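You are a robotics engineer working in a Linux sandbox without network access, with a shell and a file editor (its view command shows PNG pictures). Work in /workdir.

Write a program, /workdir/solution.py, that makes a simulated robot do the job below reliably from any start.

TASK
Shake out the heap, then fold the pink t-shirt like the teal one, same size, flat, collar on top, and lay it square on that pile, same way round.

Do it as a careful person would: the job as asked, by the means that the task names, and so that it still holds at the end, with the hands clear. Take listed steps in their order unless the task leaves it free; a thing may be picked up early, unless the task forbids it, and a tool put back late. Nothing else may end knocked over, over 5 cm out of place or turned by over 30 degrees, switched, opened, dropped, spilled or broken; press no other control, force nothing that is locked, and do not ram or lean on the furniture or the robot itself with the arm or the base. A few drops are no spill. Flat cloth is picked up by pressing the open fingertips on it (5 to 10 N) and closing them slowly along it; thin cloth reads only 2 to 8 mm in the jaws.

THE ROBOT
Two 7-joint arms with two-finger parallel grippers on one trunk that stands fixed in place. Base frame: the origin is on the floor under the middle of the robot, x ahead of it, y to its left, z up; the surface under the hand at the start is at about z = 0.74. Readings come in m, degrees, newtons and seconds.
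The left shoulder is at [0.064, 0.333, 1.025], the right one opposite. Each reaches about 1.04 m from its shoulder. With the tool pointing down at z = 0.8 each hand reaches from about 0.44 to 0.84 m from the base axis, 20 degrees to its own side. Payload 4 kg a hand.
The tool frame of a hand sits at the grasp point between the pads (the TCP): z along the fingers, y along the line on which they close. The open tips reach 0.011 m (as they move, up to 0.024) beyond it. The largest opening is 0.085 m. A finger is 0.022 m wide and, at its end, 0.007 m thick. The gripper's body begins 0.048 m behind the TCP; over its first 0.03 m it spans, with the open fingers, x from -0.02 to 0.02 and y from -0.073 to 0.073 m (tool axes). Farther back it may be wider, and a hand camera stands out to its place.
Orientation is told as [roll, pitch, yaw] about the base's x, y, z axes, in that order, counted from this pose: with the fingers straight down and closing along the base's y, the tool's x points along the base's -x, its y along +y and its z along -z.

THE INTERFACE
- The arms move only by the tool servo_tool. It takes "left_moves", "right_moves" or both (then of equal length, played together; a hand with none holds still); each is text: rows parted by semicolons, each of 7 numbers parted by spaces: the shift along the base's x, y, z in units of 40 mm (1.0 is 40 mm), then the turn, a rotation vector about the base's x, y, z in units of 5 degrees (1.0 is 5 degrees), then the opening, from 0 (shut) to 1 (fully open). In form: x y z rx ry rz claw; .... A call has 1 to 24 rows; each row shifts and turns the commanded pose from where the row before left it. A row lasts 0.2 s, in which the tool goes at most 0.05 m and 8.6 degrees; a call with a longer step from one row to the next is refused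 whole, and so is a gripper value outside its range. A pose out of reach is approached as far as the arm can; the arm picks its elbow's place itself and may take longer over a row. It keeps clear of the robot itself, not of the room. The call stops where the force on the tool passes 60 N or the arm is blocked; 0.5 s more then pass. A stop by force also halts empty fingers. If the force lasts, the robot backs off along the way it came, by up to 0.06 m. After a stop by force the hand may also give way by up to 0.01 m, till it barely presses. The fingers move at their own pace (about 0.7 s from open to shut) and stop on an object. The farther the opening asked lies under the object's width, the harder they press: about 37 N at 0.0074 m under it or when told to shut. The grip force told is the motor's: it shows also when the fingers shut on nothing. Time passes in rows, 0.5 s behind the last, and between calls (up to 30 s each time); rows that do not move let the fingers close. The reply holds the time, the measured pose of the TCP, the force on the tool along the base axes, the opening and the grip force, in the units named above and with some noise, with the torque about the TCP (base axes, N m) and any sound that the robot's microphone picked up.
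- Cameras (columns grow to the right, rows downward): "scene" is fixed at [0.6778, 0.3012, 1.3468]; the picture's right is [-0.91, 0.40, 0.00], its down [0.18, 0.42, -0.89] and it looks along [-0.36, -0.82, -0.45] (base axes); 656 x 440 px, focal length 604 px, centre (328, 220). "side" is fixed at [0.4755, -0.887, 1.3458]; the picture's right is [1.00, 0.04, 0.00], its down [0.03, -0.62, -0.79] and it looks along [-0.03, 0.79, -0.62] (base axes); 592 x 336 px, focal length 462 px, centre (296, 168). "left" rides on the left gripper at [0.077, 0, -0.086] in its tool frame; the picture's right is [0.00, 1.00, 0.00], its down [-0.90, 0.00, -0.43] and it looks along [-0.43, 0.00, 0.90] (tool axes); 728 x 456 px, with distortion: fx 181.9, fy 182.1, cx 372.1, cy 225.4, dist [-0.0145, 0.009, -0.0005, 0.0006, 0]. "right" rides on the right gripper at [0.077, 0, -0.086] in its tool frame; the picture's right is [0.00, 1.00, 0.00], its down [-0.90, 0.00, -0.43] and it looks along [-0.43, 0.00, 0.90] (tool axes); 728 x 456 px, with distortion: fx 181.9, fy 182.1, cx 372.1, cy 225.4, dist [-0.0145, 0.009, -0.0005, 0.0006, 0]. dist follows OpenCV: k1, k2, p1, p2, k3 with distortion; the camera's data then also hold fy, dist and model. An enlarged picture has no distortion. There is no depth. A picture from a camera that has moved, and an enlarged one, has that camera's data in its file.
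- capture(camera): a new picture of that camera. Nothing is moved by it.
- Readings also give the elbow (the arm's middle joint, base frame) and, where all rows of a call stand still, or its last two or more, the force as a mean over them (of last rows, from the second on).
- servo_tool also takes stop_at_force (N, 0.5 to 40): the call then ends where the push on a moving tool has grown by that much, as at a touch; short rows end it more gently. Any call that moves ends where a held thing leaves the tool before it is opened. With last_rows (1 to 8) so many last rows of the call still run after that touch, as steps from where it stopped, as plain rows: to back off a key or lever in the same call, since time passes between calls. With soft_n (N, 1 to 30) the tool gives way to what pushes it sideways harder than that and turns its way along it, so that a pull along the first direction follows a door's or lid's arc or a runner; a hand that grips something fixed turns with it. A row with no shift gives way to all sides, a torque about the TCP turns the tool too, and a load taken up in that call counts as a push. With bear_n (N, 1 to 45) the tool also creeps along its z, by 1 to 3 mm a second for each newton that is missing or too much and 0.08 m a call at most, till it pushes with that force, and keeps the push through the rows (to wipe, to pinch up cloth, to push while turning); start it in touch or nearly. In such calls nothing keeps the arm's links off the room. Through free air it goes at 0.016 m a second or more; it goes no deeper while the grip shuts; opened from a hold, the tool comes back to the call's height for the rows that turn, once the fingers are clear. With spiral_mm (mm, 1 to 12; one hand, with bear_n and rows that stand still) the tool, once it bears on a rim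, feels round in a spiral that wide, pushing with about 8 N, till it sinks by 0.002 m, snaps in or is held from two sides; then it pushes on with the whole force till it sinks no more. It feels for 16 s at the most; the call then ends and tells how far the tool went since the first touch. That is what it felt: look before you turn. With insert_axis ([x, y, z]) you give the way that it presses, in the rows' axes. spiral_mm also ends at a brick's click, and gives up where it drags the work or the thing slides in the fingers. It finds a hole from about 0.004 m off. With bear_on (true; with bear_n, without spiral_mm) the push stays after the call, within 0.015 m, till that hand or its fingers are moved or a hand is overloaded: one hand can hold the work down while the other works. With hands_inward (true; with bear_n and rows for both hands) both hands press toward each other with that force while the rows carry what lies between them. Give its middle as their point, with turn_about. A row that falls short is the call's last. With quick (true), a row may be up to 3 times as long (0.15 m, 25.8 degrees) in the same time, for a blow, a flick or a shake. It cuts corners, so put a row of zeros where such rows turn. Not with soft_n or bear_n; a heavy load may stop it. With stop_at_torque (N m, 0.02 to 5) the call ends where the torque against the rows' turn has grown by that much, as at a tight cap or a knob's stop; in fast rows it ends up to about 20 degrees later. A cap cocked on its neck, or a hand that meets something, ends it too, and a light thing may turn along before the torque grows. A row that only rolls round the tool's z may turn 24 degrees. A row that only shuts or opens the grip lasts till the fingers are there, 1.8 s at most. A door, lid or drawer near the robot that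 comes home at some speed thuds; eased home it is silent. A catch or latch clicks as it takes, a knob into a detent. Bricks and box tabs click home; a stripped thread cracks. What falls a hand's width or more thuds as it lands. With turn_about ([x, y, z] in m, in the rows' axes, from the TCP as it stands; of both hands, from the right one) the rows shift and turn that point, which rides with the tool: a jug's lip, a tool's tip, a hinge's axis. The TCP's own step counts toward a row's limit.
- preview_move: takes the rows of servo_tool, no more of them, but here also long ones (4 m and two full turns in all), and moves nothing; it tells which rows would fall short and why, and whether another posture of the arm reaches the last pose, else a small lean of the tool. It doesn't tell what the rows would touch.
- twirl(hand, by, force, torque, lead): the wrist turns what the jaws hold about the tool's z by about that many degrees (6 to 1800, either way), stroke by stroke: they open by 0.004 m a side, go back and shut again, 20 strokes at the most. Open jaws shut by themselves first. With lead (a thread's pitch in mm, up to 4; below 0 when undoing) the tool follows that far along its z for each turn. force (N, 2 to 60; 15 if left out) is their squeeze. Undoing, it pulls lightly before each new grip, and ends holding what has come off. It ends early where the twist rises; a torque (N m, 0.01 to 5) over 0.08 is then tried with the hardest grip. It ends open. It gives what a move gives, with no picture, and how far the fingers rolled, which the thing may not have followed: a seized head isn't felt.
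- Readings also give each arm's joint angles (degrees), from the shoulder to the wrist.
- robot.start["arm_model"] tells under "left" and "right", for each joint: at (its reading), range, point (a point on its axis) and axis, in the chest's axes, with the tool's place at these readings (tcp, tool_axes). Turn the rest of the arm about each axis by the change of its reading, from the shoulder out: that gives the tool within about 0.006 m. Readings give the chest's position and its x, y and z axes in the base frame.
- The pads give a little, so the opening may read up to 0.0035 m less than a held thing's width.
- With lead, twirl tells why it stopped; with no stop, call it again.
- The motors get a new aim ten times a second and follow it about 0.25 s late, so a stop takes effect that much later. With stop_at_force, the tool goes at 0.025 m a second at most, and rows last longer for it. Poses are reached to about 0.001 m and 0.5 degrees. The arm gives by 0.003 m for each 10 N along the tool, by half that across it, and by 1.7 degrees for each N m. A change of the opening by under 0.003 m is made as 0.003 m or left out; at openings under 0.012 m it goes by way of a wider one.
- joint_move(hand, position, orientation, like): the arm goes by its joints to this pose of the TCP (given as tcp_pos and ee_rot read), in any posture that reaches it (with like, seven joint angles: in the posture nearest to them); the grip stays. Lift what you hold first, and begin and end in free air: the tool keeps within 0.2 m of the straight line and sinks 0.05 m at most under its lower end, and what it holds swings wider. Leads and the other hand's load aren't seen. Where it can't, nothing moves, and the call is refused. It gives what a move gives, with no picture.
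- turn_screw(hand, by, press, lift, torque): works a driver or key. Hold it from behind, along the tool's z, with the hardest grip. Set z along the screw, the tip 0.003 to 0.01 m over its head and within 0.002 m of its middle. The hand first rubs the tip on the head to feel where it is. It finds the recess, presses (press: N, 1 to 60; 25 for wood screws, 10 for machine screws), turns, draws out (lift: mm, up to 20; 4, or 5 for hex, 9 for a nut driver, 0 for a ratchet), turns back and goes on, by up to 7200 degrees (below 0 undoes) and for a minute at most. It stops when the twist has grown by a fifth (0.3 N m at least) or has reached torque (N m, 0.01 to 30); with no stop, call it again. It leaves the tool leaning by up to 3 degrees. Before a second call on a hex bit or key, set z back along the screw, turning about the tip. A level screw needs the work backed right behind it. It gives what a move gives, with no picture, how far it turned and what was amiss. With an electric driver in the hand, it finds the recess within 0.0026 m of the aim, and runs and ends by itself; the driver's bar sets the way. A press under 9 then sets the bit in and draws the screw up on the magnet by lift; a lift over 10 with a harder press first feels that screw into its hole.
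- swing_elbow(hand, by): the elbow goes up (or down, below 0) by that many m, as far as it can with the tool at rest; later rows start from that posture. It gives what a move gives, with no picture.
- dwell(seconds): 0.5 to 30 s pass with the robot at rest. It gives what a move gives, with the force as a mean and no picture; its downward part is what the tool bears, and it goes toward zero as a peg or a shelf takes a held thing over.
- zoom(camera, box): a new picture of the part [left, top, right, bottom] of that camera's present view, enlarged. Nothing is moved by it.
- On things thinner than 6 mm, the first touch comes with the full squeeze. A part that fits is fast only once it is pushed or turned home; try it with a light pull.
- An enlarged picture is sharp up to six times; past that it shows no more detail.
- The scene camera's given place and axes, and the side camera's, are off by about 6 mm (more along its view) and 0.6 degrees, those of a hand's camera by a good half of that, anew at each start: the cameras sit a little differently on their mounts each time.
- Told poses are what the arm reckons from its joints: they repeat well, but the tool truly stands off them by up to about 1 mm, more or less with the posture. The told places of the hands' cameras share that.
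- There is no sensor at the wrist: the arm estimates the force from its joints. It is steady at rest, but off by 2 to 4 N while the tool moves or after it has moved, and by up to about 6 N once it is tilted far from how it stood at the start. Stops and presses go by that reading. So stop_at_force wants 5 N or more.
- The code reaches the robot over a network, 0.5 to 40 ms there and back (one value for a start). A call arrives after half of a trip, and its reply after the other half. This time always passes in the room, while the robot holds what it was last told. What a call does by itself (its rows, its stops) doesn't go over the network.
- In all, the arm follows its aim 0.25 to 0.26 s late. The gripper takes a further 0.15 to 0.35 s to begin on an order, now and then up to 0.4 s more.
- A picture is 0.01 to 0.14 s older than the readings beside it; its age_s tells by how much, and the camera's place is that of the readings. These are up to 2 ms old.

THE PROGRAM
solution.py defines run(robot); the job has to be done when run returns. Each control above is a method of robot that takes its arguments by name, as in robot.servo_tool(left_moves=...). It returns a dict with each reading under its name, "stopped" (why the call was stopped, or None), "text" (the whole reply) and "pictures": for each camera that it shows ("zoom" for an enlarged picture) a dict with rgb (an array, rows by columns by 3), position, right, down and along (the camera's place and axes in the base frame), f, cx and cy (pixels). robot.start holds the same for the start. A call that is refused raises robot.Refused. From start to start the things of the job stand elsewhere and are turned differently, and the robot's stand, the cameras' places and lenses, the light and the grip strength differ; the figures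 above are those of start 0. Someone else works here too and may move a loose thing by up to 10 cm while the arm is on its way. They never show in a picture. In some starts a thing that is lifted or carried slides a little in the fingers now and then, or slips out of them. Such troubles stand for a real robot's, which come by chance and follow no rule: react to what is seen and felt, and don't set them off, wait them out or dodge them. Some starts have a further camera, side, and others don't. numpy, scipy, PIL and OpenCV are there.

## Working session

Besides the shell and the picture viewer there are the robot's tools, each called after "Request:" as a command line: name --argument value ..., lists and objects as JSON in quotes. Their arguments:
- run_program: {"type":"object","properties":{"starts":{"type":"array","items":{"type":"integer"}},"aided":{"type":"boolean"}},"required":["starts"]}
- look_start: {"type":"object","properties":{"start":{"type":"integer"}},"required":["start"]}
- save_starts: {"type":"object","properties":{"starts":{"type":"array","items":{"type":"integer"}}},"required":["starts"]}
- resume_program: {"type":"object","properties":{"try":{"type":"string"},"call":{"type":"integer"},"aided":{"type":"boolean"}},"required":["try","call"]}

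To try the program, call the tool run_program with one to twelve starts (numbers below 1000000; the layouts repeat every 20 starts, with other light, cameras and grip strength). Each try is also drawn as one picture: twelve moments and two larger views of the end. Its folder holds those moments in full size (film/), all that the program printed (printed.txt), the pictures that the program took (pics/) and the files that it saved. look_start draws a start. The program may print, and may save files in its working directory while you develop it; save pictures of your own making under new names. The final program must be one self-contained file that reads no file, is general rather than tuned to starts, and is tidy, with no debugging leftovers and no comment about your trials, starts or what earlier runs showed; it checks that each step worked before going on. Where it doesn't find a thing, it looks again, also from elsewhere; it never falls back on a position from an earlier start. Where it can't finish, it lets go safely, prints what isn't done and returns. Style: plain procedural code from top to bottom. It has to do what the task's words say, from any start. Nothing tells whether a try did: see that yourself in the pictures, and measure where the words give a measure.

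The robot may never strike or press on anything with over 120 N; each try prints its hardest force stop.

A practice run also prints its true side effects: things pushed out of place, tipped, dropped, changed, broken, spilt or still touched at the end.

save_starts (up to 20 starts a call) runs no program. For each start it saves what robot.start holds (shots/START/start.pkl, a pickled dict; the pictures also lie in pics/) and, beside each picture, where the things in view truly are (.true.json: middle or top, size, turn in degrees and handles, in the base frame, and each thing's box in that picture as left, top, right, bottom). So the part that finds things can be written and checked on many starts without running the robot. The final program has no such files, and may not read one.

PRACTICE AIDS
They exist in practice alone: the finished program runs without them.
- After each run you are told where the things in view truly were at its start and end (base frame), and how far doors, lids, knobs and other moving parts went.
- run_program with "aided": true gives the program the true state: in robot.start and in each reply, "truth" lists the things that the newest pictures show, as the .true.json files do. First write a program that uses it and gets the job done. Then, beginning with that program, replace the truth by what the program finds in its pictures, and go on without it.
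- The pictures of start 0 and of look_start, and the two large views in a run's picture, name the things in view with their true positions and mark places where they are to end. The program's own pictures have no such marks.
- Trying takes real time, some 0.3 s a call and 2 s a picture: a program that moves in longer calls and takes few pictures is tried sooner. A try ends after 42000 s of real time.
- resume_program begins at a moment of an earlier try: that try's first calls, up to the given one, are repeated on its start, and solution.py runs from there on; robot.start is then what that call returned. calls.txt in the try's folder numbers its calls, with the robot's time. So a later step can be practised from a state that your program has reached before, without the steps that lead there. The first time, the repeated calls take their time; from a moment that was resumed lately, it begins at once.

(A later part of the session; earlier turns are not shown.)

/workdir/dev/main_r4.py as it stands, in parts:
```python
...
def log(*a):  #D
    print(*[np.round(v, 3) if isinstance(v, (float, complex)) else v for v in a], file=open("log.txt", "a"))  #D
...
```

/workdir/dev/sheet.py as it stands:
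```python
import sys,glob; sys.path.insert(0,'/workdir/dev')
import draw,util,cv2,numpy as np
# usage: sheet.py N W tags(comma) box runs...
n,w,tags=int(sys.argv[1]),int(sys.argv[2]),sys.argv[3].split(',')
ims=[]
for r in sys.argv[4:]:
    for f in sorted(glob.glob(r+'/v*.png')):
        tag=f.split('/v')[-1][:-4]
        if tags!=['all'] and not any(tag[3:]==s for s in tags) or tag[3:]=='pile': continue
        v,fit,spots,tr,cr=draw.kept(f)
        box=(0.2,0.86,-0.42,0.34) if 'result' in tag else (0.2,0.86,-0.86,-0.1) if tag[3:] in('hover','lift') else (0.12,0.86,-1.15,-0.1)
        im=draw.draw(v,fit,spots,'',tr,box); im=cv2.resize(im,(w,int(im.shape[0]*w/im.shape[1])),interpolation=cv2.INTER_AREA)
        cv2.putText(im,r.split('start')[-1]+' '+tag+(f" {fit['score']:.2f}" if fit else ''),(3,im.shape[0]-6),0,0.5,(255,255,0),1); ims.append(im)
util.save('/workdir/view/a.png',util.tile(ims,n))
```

```bash
cd /workdir; python3 - <<'PY'
import re,glob
for f in sorted(glob.glob('runs/019_start*/log.txt')+glob.glob('runs/010_start*/log.txt')):
    out=[]
    for l in open(f):
        if l.startswith('  length'): out.append('\n   L'+l.split()[1])
        if l.startswith('  kept') and 'side' in l.split()[1]: out.append('\n   S')
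        if l.startswith('  span'): out.append(f"{float(l.split()[1]):.2f}:{float(l.split()[3]):.1f}")
        if 'left the tool' in l and l.startswith('TROUBLE'): out.append('LOST')
    print(f[5:16],' '.join(o for o in out).replace('\n   ',' | '))
PY
```

```text
010_start12  | L0.58 0.46:1.8 0.48:2.6 0.52:1.7 0.55:1.4 0.57:3.4  | L0.832 0.71:1.8 0.74:1.9 0.77:2.1 0.80:4.1  | S 0.56:2.4 0.59:2.8 0.61:4.8  | S  | S 0.56:1.3 0.59:1.7 0.61:3.4  | S
010_start13  | L0.608 0.48:2.1 0.51:2.5 0.54:2.5 0.57:4.1  | L0.804 0.68:3.5  | L0.72 0.59:1.8 0.62:2.9  | L0.68 0.56:3.0  | S 0.46:1.2 0.49:2.8 0.52:6.2  | S
010_start14  | L0.308  | L0.624 0.50:-1.1 0.53:0.7 0.56:3.5  | L0.82 0.69:-0.5 0.72:-0.6 0.76:-0.3 0.79:0.6 0.80:1.5  | S 0.57:-1.1 0.60:-0.2 0.61:1.6  | S 0.57:-0.8 0.60:-0.5 0.62:0.5  | S
010_start15  | L0.636 0.51:3.6  | L0.816 0.69:3.8  | L0.748 0.62:5.0  | L0.792 0.67:3.9  | L0.716 0.59:4.8  | S 0.52:3.1
010_start16  | L0.564  | L0.688 0.56:2.0 0.59:2.5 0.62:2.8 0.65:3.0  | L0.716 0.59:2.6 0.62:3.3  | S 0.54:2.4 0.57:2.7 0.60:5.2  | S
010_start17  | L0.552  | L0.76 0.64:-0.2 0.67:0.7 0.69:1.9 0.72:4.7  | S 0.54:0.6 0.57:0.8 0.60:2.7  | S 0.57:-1.1 0.60:-0.3 0.61:0.5  | S
010_start18 LOST  | L0.572  | L0.676 0.55:-0.7 0.58:-1.2 0.61:1.2 0.64:2.2 0.67:3.4  | L0.732 0.61:-0.9 0.64:0.6 0.67:2.5 0.70:4.5  | S 0.51:-0.3 0.54:-0.1 0.57:1.1 0.60:3.4  | S
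010_start19  | L0.676 0.55:2.6 0.58:1.1 0.61:2.1 0.64:2.4 0.67:2.6 0.70:5.2  | L0.86 0.73:0.7 0.77:1.4 0.80:2.9  | S 0.52:1.1 0.55:1.2 0.58:2.1 0.61:3.4  | S 0.57:0.5 0.60:1.6 0.62:2.5  | S LOST
010_start20  | L0.7 0.57:1.9 0.60:2.1 0.64:2.0 0.67:3.2  | L0.736 0.61:1.3 0.64:2.1 0.67:2.2 0.70:3.0  | L0.856 0.73:1.5 0.76:1.6 0.79:3.0  | S 0.54:1.1 0.57:3.0  | S 0.54:0.5 0.57:1.9 0.58:3.0  | S
010_start21  | L0.604 0.48:-0.5 0.51:-0.5 0.54:-1.4 0.57:-0.1 0.60:3.9  | S 0.51:-1.6 0.54:-0.8 0.57:-0.2 0.60:0.8 0.63:1.2  | S 0.54:-0.3 0.57:1.4 0.60:3.4  | S 0.56:0.1 0.59:1.1 0.61:3.6  | S 0.56:0.3 0.59:1.9 0.61:3.8  | L0.708 0.58:-0.3 0.61:0.5 0.64:3.0  | S 0.55:0.1 0.58:-1.2 0.61:0.0  | S 0.52:-0.5 0.55:-0.6 0.58:-0.8  | S
010_start22  | L0.612 0.49:-1.7 0.52:-0.8 0.55:-0.8 0.58:0.0 0.61:1.0 0.64:4.6  | S 0.51:-1.4 0.54:-1.1 0.57:-1.5 0.60:-1.4 0.63:-1.5  | L0.86 0.73:-0.5 0.77:-0.1 0.80:2.1  | S 0.56:-1.9 0.59:-0.6 0.61:0.2  | S
010_start23  | L0.728 0.60:1.1 0.63:1.1 0.66:1.0 0.69:2.5 0.72:6.3  | L0.808 0.68:0.1 0.71:0.4 0.74:0.9 0.77:2.0 0.80:3.7  | S 0.55:2.4 0.58:4.2  | S 0.56:0.7 0.59:1.0 0.61:1.3  | S
019_start24  | L0.596 0.47:-1.3 0.50:0.5 0.53:2.5 0.56:5.5  | L0.748 0.62:-0.1 0.65:0.4 0.68:2.0 0.71:4.7  | S 0.55:-0.4 0.58:-0.1 0.61:1.4 0.63:1.4  | S 0.56:-1.3 0.59:-1.6 0.61:-0.5  | S
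019_start25  | L0.684 0.56:0.8 0.59:1.4 0.62:1.7 0.65:3.5  | L0.804 0.68:0.7 0.71:1.8 LOST  | L0.632 0.51:0.3 0.54:1.3 0.57:1.4 0.60:2.8 0.63:4.0  | L0.744 0.62:1.3 0.65:2.4 0.68:4.5  | L0.744 0.62:1.6 0.65:1.4 0.68:3.4  | S 0.56:0.7 0.59:1.4 0.61:2.4  | S
019_start26  | L0.7 0.57:0.9 0.60:2.2 0.64:1.9 0.67:2.4 0.69:4.2  | L0.716 0.59:1.3 0.62:2.6 0.65:4.8  | L0.668 0.54:1.6 0.57:0.6 0.60:1.2 0.63:2.9  | L0.764 0.64:0.7 0.67:2.1 0.70:2.2 0.73:5.3  | S 0.54:1.6 0.56:1.7 0.59:4.2  | L0.716 0.59:0.8 0.62:1.5 0.65:4.9
019_start27  | L0.728 0.60:-0.3 0.63:-0.3 0.66:0.5 0.69:1.9 0.72:4.0  | L0.76 0.64:-1.4 0.67:-0.8 0.69:-0.1 0.72:0.9 0.76:2.5 0.79:5.2  | L0.792 0.67:-0.4 0.70:0.3 0.73:1.9 0.76:4.9  | L0.684 0.56:0.6 0.59:0.7 0.62:1.6 LOST  | L0.8 0.68:-1.6 0.70:-1.1 0.73:-1.4 0.77:-0.8 0.80:0.7  | S 0.52:-1.4 0.55:-0.3 0.58:0.4 0.61:4.0  | S 0.56:-0.8 0.59:-0.9 0.61:-0.1  | S
019_start28  | L0.4  | L0.756 0.63:1.2 0.66:2.6 0.69:2.3 0.72:4.3  | L0.836 0.71:3.2  | S 0.55:1.4 0.57:2.3 0.60:3.8  | S 0.57:1.6 0.60:2.4 0.61:2.9  | S
019_start29  | L0.628 0.50:1.6 0.53:2.3 0.56:2.8 0.59:5.2  | L0.8 0.68:1.3 0.70:2.6 0.73:4.4  | S 0.54:0.3 0.57:0.6 0.60:1.0 0.61:1.4  | S 0.56:1.2 0.59:1.2 0.61:1.1  | S LOST  | L0.664 0.54:1.8 0.57:2.1 0.60:3.3
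019_start30  | L0.584 0.46:1.2 0.49:0.9 0.52:1.4 0.55:3.9  | L0.78 0.66:2.3 0.69:2.5 0.71:4.8  | S 0.55:3.1  | S 0.55:2.5 0.58:2.5 0.61:2.9  | S 0.58:2.4 0.61:2.7 0.63:7.2  | S 0.58:2.4 0.61:4.7  | L0.72 0.59:2.6 0.62:3.7  | S 0.48:1.8 0.51:2.1 0.54:3.1  | S 0.54:2.8 0.57:3.2  | S
019_start31  | L0.672 0.55:2.5 0.58:2.3 0.61:2.4 0.64:2.8 0.67:4.8  | L0.764 0.64:2.7 0.67:2.4 0.70:3.2  | L0.668 0.54:3.2  | L0.672 0.55:3.5  | S  | L0.748 0.62:2.6 0.65:3.4
019_start32  | L0.572  | L0.696 0.57:-0.8 0.60:0.4 0.63:0.1 0.66:0.2 0.69:2.0 LOST  | L0.716 0.59:-2.2 0.62:-0.9 0.65:-0.1 0.68:2.5 LOST  | L0.688 0.56:-0.9 0.59:-0.6 0.62:1.9 0.65:6.5  | L0.788 0.66:-1.7 0.69:-1.3 0.72:-0.9 0.75:0.1 0.78:2.1 0.80:3.8  | S 0.55:-2.2 0.58:-1.9 0.61:-1.5  | S 0.54:-1.4 0.56:-0.9 0.58:0.1  | S LOST
019_start33  | L0.692 0.57:0.3 0.60:0.5 0.63:2.2 0.66:5.8  | S 0.54:-0.6 0.57:-0.9 0.60:0.0 0.61:0.6  | S 0.58:-1.4 0.61:-0.7 0.63:0.2  | S  | L0.752 0.63:0.6 0.66:0.8 0.69:1.1 0.72:2.7 0.75:5.5  | S 0.60:0.5 0.63:0.1 0.64:-0.3
019_start34  | L0.68 0.56:1.1 0.58:-0.2 0.61:1.3 0.65:2.7 0.68:1.6 0.70:4.0  | L0.784 0.66:-0.1 0.69:2.5 0.72:3.4  | L0.856 0.73:1.2 0.76:2.1 0.79:3.6  | L0.856 0.73:1.4 0.76:2.4 0.79:3.1  | S 0.51:0.6 0.54:1.4 0.56:1.1  | L0.712 0.59:0.6 0.62:1.6 0.65:1.6 0.68:4.8
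019_start35  | L0.36  | L0.82 0.69:1.6 0.72:2.1 0.76:2.7 0.79:3.8  | L0.82 0.69:0.7 0.72:1.1 0.76:1.9 0.79:2.5 0.80:3.2  | S 0.51:0.7 0.54:0.2 0.57:0.8 0.60:1.1 0.61:1.2  | S  | L0.62 0.49:1.6 0.53:2.9  | S 0.42:1.2 0.45:1.1 0.48:0.8 0.51:2.0 0.54:4.2  | S
```

```bash
cd /workdir; python3 dev/sheet.py 4 500 fold_side,half runs/019_start{24,25,27,28,29,32,33,35}; for k in 24 33; do grep -A30 "kept.*fold_side" runs/019_start$k/log.txt | cut -c1-150 | sed -n 2,26p; done
```

```text
[over 6r] real 33 sim 222.1 (+4.6)  
     l:[0.5878, -0.3325, 0.7778] F[-1.6, 1.9, -4.6] w0.0385 g0.1 q[32, 84, -64, 35, 52, 49, 22] [-80.  35.   0.] 
     r:[0.614, -0.9414, 0.7713] F[-2.2, -0.2, -3.7] w0.0385 g0.0 q[-37, 74, 14, 34, 8, 50, -46] [-81.  30.   0.]
     SHORT 0.02 []
[down 2r] real 52 sim 223.4 (+1.3)  
     l:[0.594, -0.3346, 0.7754] F[-2.2, 1.2, 0.7] w0.0385 g0.0 q[32, 84, -64, 35, 52, 47, 22] [-80.  35.   0.] 
     r:[0.6238, -0.9469, 0.7816] F[-1.1, -1.9, 0.8] w0.0385 g0.0 q[-37, 74, 14, 34, 8, 49, -46] [-81.  30.   0.]
     SHORT 0.02 []
[shut 1r] real 55 sim 224.6 (+1.2)  
     l:[0.5934, -0.3346, 0.776] F[-1.8, 0.7, 0.3] w0.0 g25.3 q[31, 84, -63, 36, 53, 46, 22] [-79.  35.   1.] 
     r:[0.6237, -0.947, 0.7827] F[-0.9, -1.1, -0.1] w0.0 g25.5 q[-37, 74, 14, 34, 8, 49, -46] [-80.  31.   1.]
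  again ['left', 'right']
[over 3r] real 19 sim 226.6 (+2.0)  
     l:[0.5898, -0.3418, 0.7901] F[-1.7, 1.9, 1.2] w0.0382 g0.0 q[32, 83, -63, 36, 51, 46, 21] [-79.  36.   0.] 
     r:[0.6179, -0.9372, 0.7912] F[-1.0, -0.9, -0.2] w0.0382 g0.0 q[-37, 73, 14, 34, 8, 52, -46] [-81.  29.   0.]
[down 2r] real 52 sim 228.2 (+1.6)  
     l:[0.5907, -0.3417, 0.7662] F[-1.2, 2.1, 4.9] w0.0382 g0.0 q[32, 85, -62, 36, 51, 44, 22] [-79.  36.   0.] 
     r:[0.6189, -0.9382, 0.7678] F[-3.4, 0.9, 4.3] w0.0382 g0.2 q[-37, 75, 14, 34, 8, 49, -46] [-81.  29.   0.]
[shut 1r] real 59 sim 229.8 (+1.6)  
     l:[0.5907, -0.3424, 0.7671] F[-3.0, -0.9, 5.0] w0.0036 g14.8 q[32, 84, -62, 36, 51, 44, 22] [-79.  36.   0.] 
     r:[0.6198, -0.9373, 0.769] F[-0.8, 0.1, 2.9] w0.0025 g12.2 q[-37, 75, 14, 34, 7, 50, -46] [-81.  29.   0.]
[lift 7r] real 88 sim 232.0 (+2.2)  
     l:[0.3954, -0.3312, 1.3692] F[-1.0, 1.8, -1.6] w0.0032 g31.9 q[37, 38, -72, 36, 47, 63, -3] [-74.  59.   0.] 
     r:[0.3939, -0.9268, 1.3702] F[-1.9, -1.8, -2.1] w0.0025 g11.8 q[-52, 25, 11, 34, 3, 71, -14] [-73.  51.   4.]
[back 1r] real 60 sim 233.7 (+1.7)  
[over 6r] real 26 sim 161.6 (+4.9)  
     l:[0.5754, -0.3232, 0.7798] F[0.3, 1.7, -4.0] w0.0385 g0.0 q[34, 80, -53, 35, 39, 50, 27] [-82.  32.   0.] 
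     r:[0.5945, -0.9561, 0.7719] F[-2.0, -0.6, -4.9] w0.0385 g0.1 q[-38, 74, 16, 36, 6, 49, -44] [-81.  30.   0.]
     SHORT 0.02 []
[down 2r] real 30 sim 162.8 (+1.2)  
     l:[0.5822, -0.3237, 0.7732] F[2.1, 0.5, -1.1] w0.0385 g0.1 q[33, 80, -52, 36, 39, 48, 27] [-82.  31.   0.] 
     r:[0.6041, -0.961, 0.7816] F[0.1, -0.3, 0.1] w0.0385 g0.1 q[-39, 73, 16, 35, 6, 48, -45] [-82.  30.   0.]
     SHORT 0.02 []
[shut 1r] real 40 sim 164.1 (+1.3)  
     l:[0.5824, -0.3234, 0.7747] F[2.2, 0.6, -1.3] w0.0015 g1.2 q[33, 80, -52, 36, 39, 48, 27] [-82.  32.   1.] 
     r:[0.604, -0.9608, 0.7825] F[0.3, -0.4, -0.4] w0.0 g25.1 q[-39, 73, 15, 35, 6, 48, -45] [-82.  31.   1.]
  again ['right']
[over 3r] real 60 sim 165.8 (+1.7)  
     r:[0.5996, -0.9509, 0.7916] F[-1.2, -1.8, -0.4] w0.0381 g0.0 q[-38, 72, 15, 36, 6, 50, -44] [-82.  29.   0.]
[down 2r] real 58 sim 167.4 (+1.6)  
     r:[0.5995, -0.9516, 0.7671] F[-2.3, -0.4, 3.5] w0.0381 g0.8 q[-38, 74, 15, 36, 6, 48, -45] [-82.  29.   0.]
[shut 1r] real 58 sim 168.6 (+1.2)  
     r:[0.6007, -0.9516, 0.7684] F[-0.8, -1.1, 3.3] w0.0033 g13.7 q[-39, 74, 15, 35, 5, 49, -44] [-82.  29.   0.]
  again ['left']
[over 3r] real 107 sim 170.5 (+1.9)  
     l:[0.5795, -0.34, 0.7907] F[2.6, 1.7, 0.5] w0.0381 g0.0 q[34, 80, -52, 34, 38, 47, 26] [-81.  34.   0.]
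[down 2r] real 95 sim 172.2 (+1.7)  
     l:[0.5799, -0.3411, 0.7669] F[1.3, 1.9, 4.2] w0.0381 g0.4 q[34, 82, -54, 34, 41, 45, 26] [-81.  34.   0.]
[shut 1r] real 113 sim 174.0 (+1.8)  
     l:[0.5804, -0.3407, 0.768] F[2.7, 1.6, 3.1] w0.0085 g2.9 q[34, 82, -54, 35, 41, 44, 26] [-81.  34.   0.]
```

View /workdir/view/a.png

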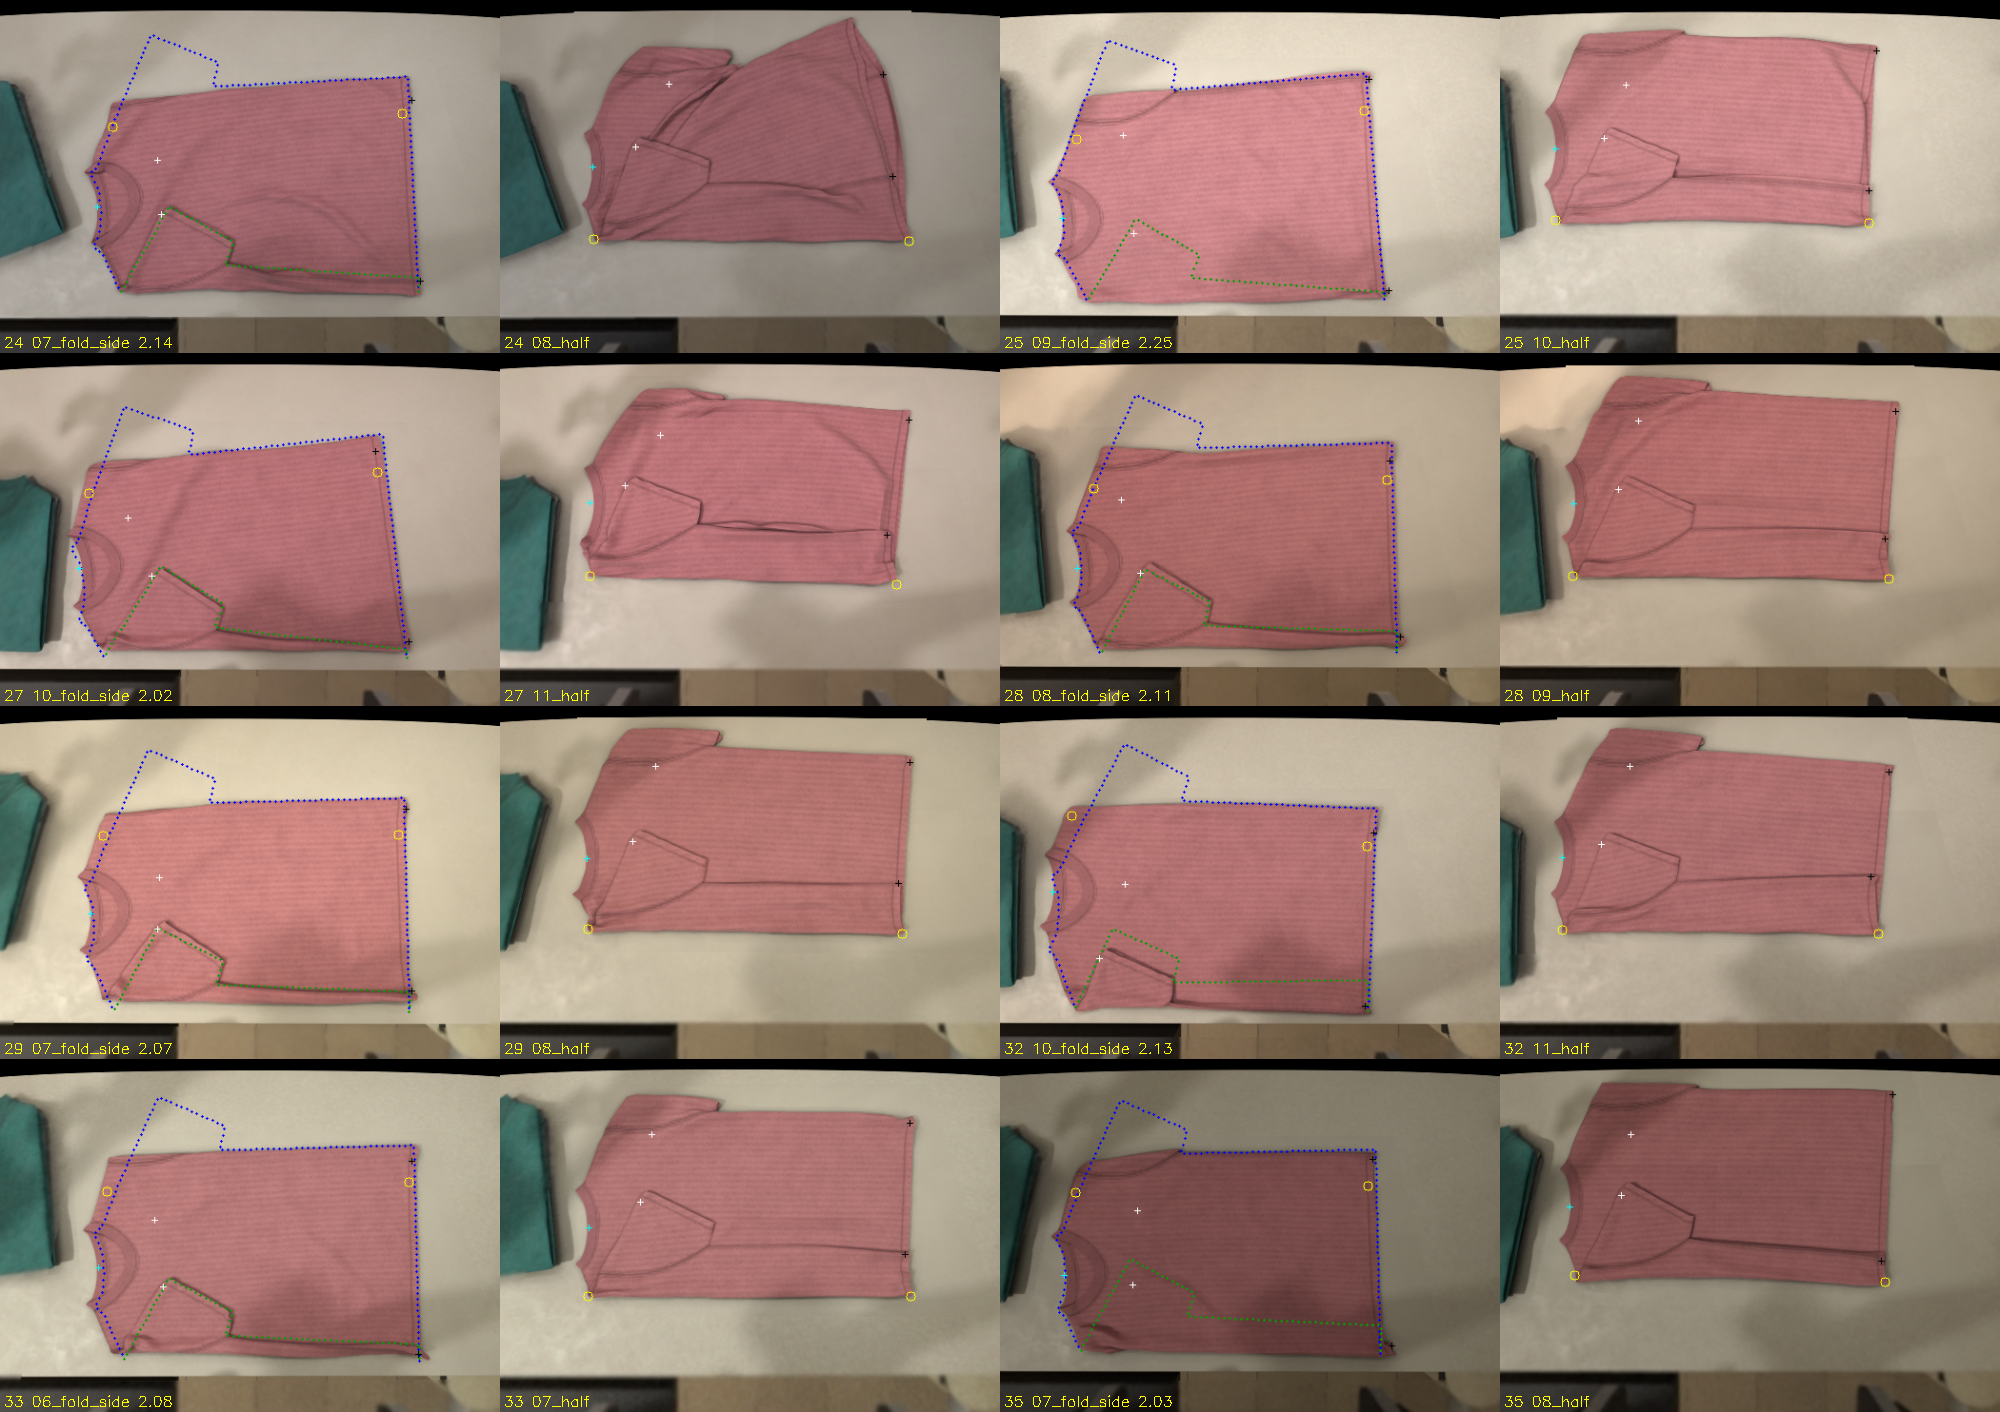

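```bash
cd /workdir; cat runs/0*/log.txt | grep "SHORT" | sed 's/SHORT [0-9.]*//' | sed 's/[0-9][0-9.]*/N/g' | cut -c1-260 | sort | uniq -c | sort -rn | head -12; echo; for k in 24 25 26 27 28 29 30 31 32 33 34 35; do grep -B3 "SHORT" runs/019_start$k/log.txt | grep "^\[\|SHORT" | sed 's/ real.*//; s/\[\]//' | tr -d '\n' | sed 's/  */ /g' | cut -c1-420; echo; done
```

```text
     86       []
     57      left N N []
     38       ["stopped in row N (left hand): the force on the tool changed by as much as was asked; the commanded pose now lies on the row's line, as far along as the tool got"]
     37      right N N []
     31       ["stopped in row N (right hand): the force on the tool changed by as much as was asked; the commanded pose now lies on the row's line, as far along as the tool got"]
     15      right N N ["stopped in row N (right hand): the force on the tool changed by as much as was asked; the commanded pose now lies on the row's line, as far along as the tool got"]
     12      left N N ['left hand out of reach, approached as far as the arm can: row N (row N: joint N at its end (N is at the shoulder); short by N m and N degrees)']
     11      right N N ['left hand out of reach, approached as far as the arm can: row N (row N: joint N at its end (N is at the shoulder); short by N m and N degrees)']
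      6      right N N ['right hand out of reach, approached as far as the arm can: row N (row N: joint N at its end (N is at the shoulder); short by N m and N degrees)']
      4      left N N ['right hand out of reach, approached as far as the arm can: row N (row N: joint N at its end (N is at the shoulder); short by N m and N degrees)']
      4       ['stopped in row N (right hand): the held thing left the tool; the commanded pose is now the measured one']
      4       ['left hand out of reach, approached as far as the arm can: row N (row N: the arm would meet the other arm; short by N m and N degrees)']

[feel 12r] SHORT 0.024 ["stopped in row 3 (right hand): the force on the tool changed by as much as was asked; the commanded pose now lies on the row's line, as far along as the tool got"][feel 12r] SHORT 0.022 ["stopped in row 3 (left hand): the force on the tool changed by as much as was asked; the commanded pose now lies on the row's line, as far along as the tool got"][over 7r] SHORT 0.024 [down 2r] SHORT 0.022 [

[feel 12r] SHORT 0.024 ["stopped in row 3 (right hand): the force on the tool changed by as much as was asked; the commanded pose now lies on the row's line, as far along as the tool got"][feel 12r] SHORT 0.022 ["stopped in row 3 (left hand): the force on the tool changed by as much as was asked; the commanded pose now lies on the row's line, as far along as the tool got"][down 2r] SHORT 0.014 [hang 9r] SHORT 0.015 [

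[feel 12r] SHORT 0.024 ["stopped in row 3 (right hand): the force on the tool changed by as much as was asked; the commanded pose now lies on the row's line, as far along as the tool got"][feel 12r] SHORT 0.022 ["stopped in row 3 (left hand): the force on the tool changed by as much as was asked; the commanded pose now lies on the row's line, as far along as the tool got"]

[feel 12r] SHORT 0.024 ["stopped in row 3 (right hand): the force on the tool changed by as much as was asked; the commanded pose now lies on the row's line, as far along as the tool got"][feel 12r] SHORT 0.022 ["stopped in row 3 (left hand): the force on the tool changed by as much as was asked; the commanded pose now lies on the row's line, as far along as the tool got"][over 6r] SHORT 0.012 [down 2r] SHORT 0.012 [

[feel 12r] SHORT 0.024 ["stopped in row 3 (right hand): the force on the tool changed by as much as was asked; the commanded pose now lies on the row's line, as far along as the tool got"][feel 12r] SHORT 0.021 ["stopped in row 4 (left hand): the force on the tool changed by as much as was asked; the commanded pose now lies on the row's line, as far along as the tool got"][over 7r] SHORT 0.018 [down 2r] SHORT 0.018 [

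[feel 12r] SHORT 0.021 ["stopped in row 3 (left hand): the force on the tool changed by as much as was asked; the commanded pose now lies on the row's line, as far along as the tool got"][over 6r] SHORT 0.021 [down 2r] SHORT 0.021 [lift 9r] SHORT 0.341 ['stopped in row 4 (right hand): the held thing left the tool; the commanded pose is now the measured one']

[feel 12r] SHORT 0.021 ["stopped in row 5 (left hand): the force on the tool changed by as much as was asked; the commanded pose now lies on the row's line, as far along as the tool got"][shut 1r] SHORT 0.013 [shake 5r] SHORT 0.012 [over 7r] SHORT 0.015 [lift 8r] SHORT 0.016 [over 7r] SHORT 0.017 [down 2r] SHORT 0.017 

[feel 12r] SHORT 0.024 ["stopped in row 3 (right hand): the force on the tool changed by as much as was asked; the commanded pose now lies on the row's line, as far along as the tool got"][feel 12r] SHORT 0.022 ["stopped in row 4 (left hand): the force on the tool changed by as much as was asked; the commanded pose now lies on the row's line, as far along as the tool got"][over 6r] SHORT 0.013 [lift 8r] SHORT 0.013 

[feel 12r] SHORT 0.024 ["stopped in row 3 (right hand): the force on the tool changed by as much as was asked; the commanded pose now lies on the row's line, as far along as the tool got"][feel 12r] SHORT 0.022 ["stopped in row 2 (left hand): the force on the tool changed by as much as was asked; the commanded pose now lies on the row's line, as far along as the tool got"][over 7r] SHORT 0.026 [down 2r] SHORT 0.023 [

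[feel 12r] SHORT 0.021 ["stopped in row 4 (left hand): the force on the tool changed by as much as was asked; the commanded pose now lies on the row's line, as far along as the tool got"][over 6r] SHORT 0.02 [down 2r] SHORT 0.02 [over 7r] SHORT 0.013 [down 2r] SHORT 0.013 

[feel 12r] SHORT 0.024 ["stopped in row 3 (right hand): the force on the tool changed by as much as was asked; the commanded pose now lies on the row's line, as far along as the tool got"][feel 12r] SHORT 0.022 ["stopped in row 3 (left hand): the force on the tool changed by as much as was asked; the commanded pose now lies on the row's line, as far along as the tool got"]

[feel 12r] SHORT 0.024 ["stopped in row 3 (right hand): the force on the tool changed by as much as was asked; the commanded pose now lies on the row's line, as far along as the tool got"][feel 12r] SHORT 0.022 ["stopped in row 4 (left hand): the force on the tool changed by as much as was asked; the commanded pose now lies on the row's line, as far along as the tool got"][over 7r] SHORT 0.012 [down 2r] SHORT 0.012 [
```

```bash
cd /workdir; python3 dev/sheet.py 6 330 tip,hem,side runs/019_start{24,25,27,28,29,32,33}
```

```text
(no output)
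```

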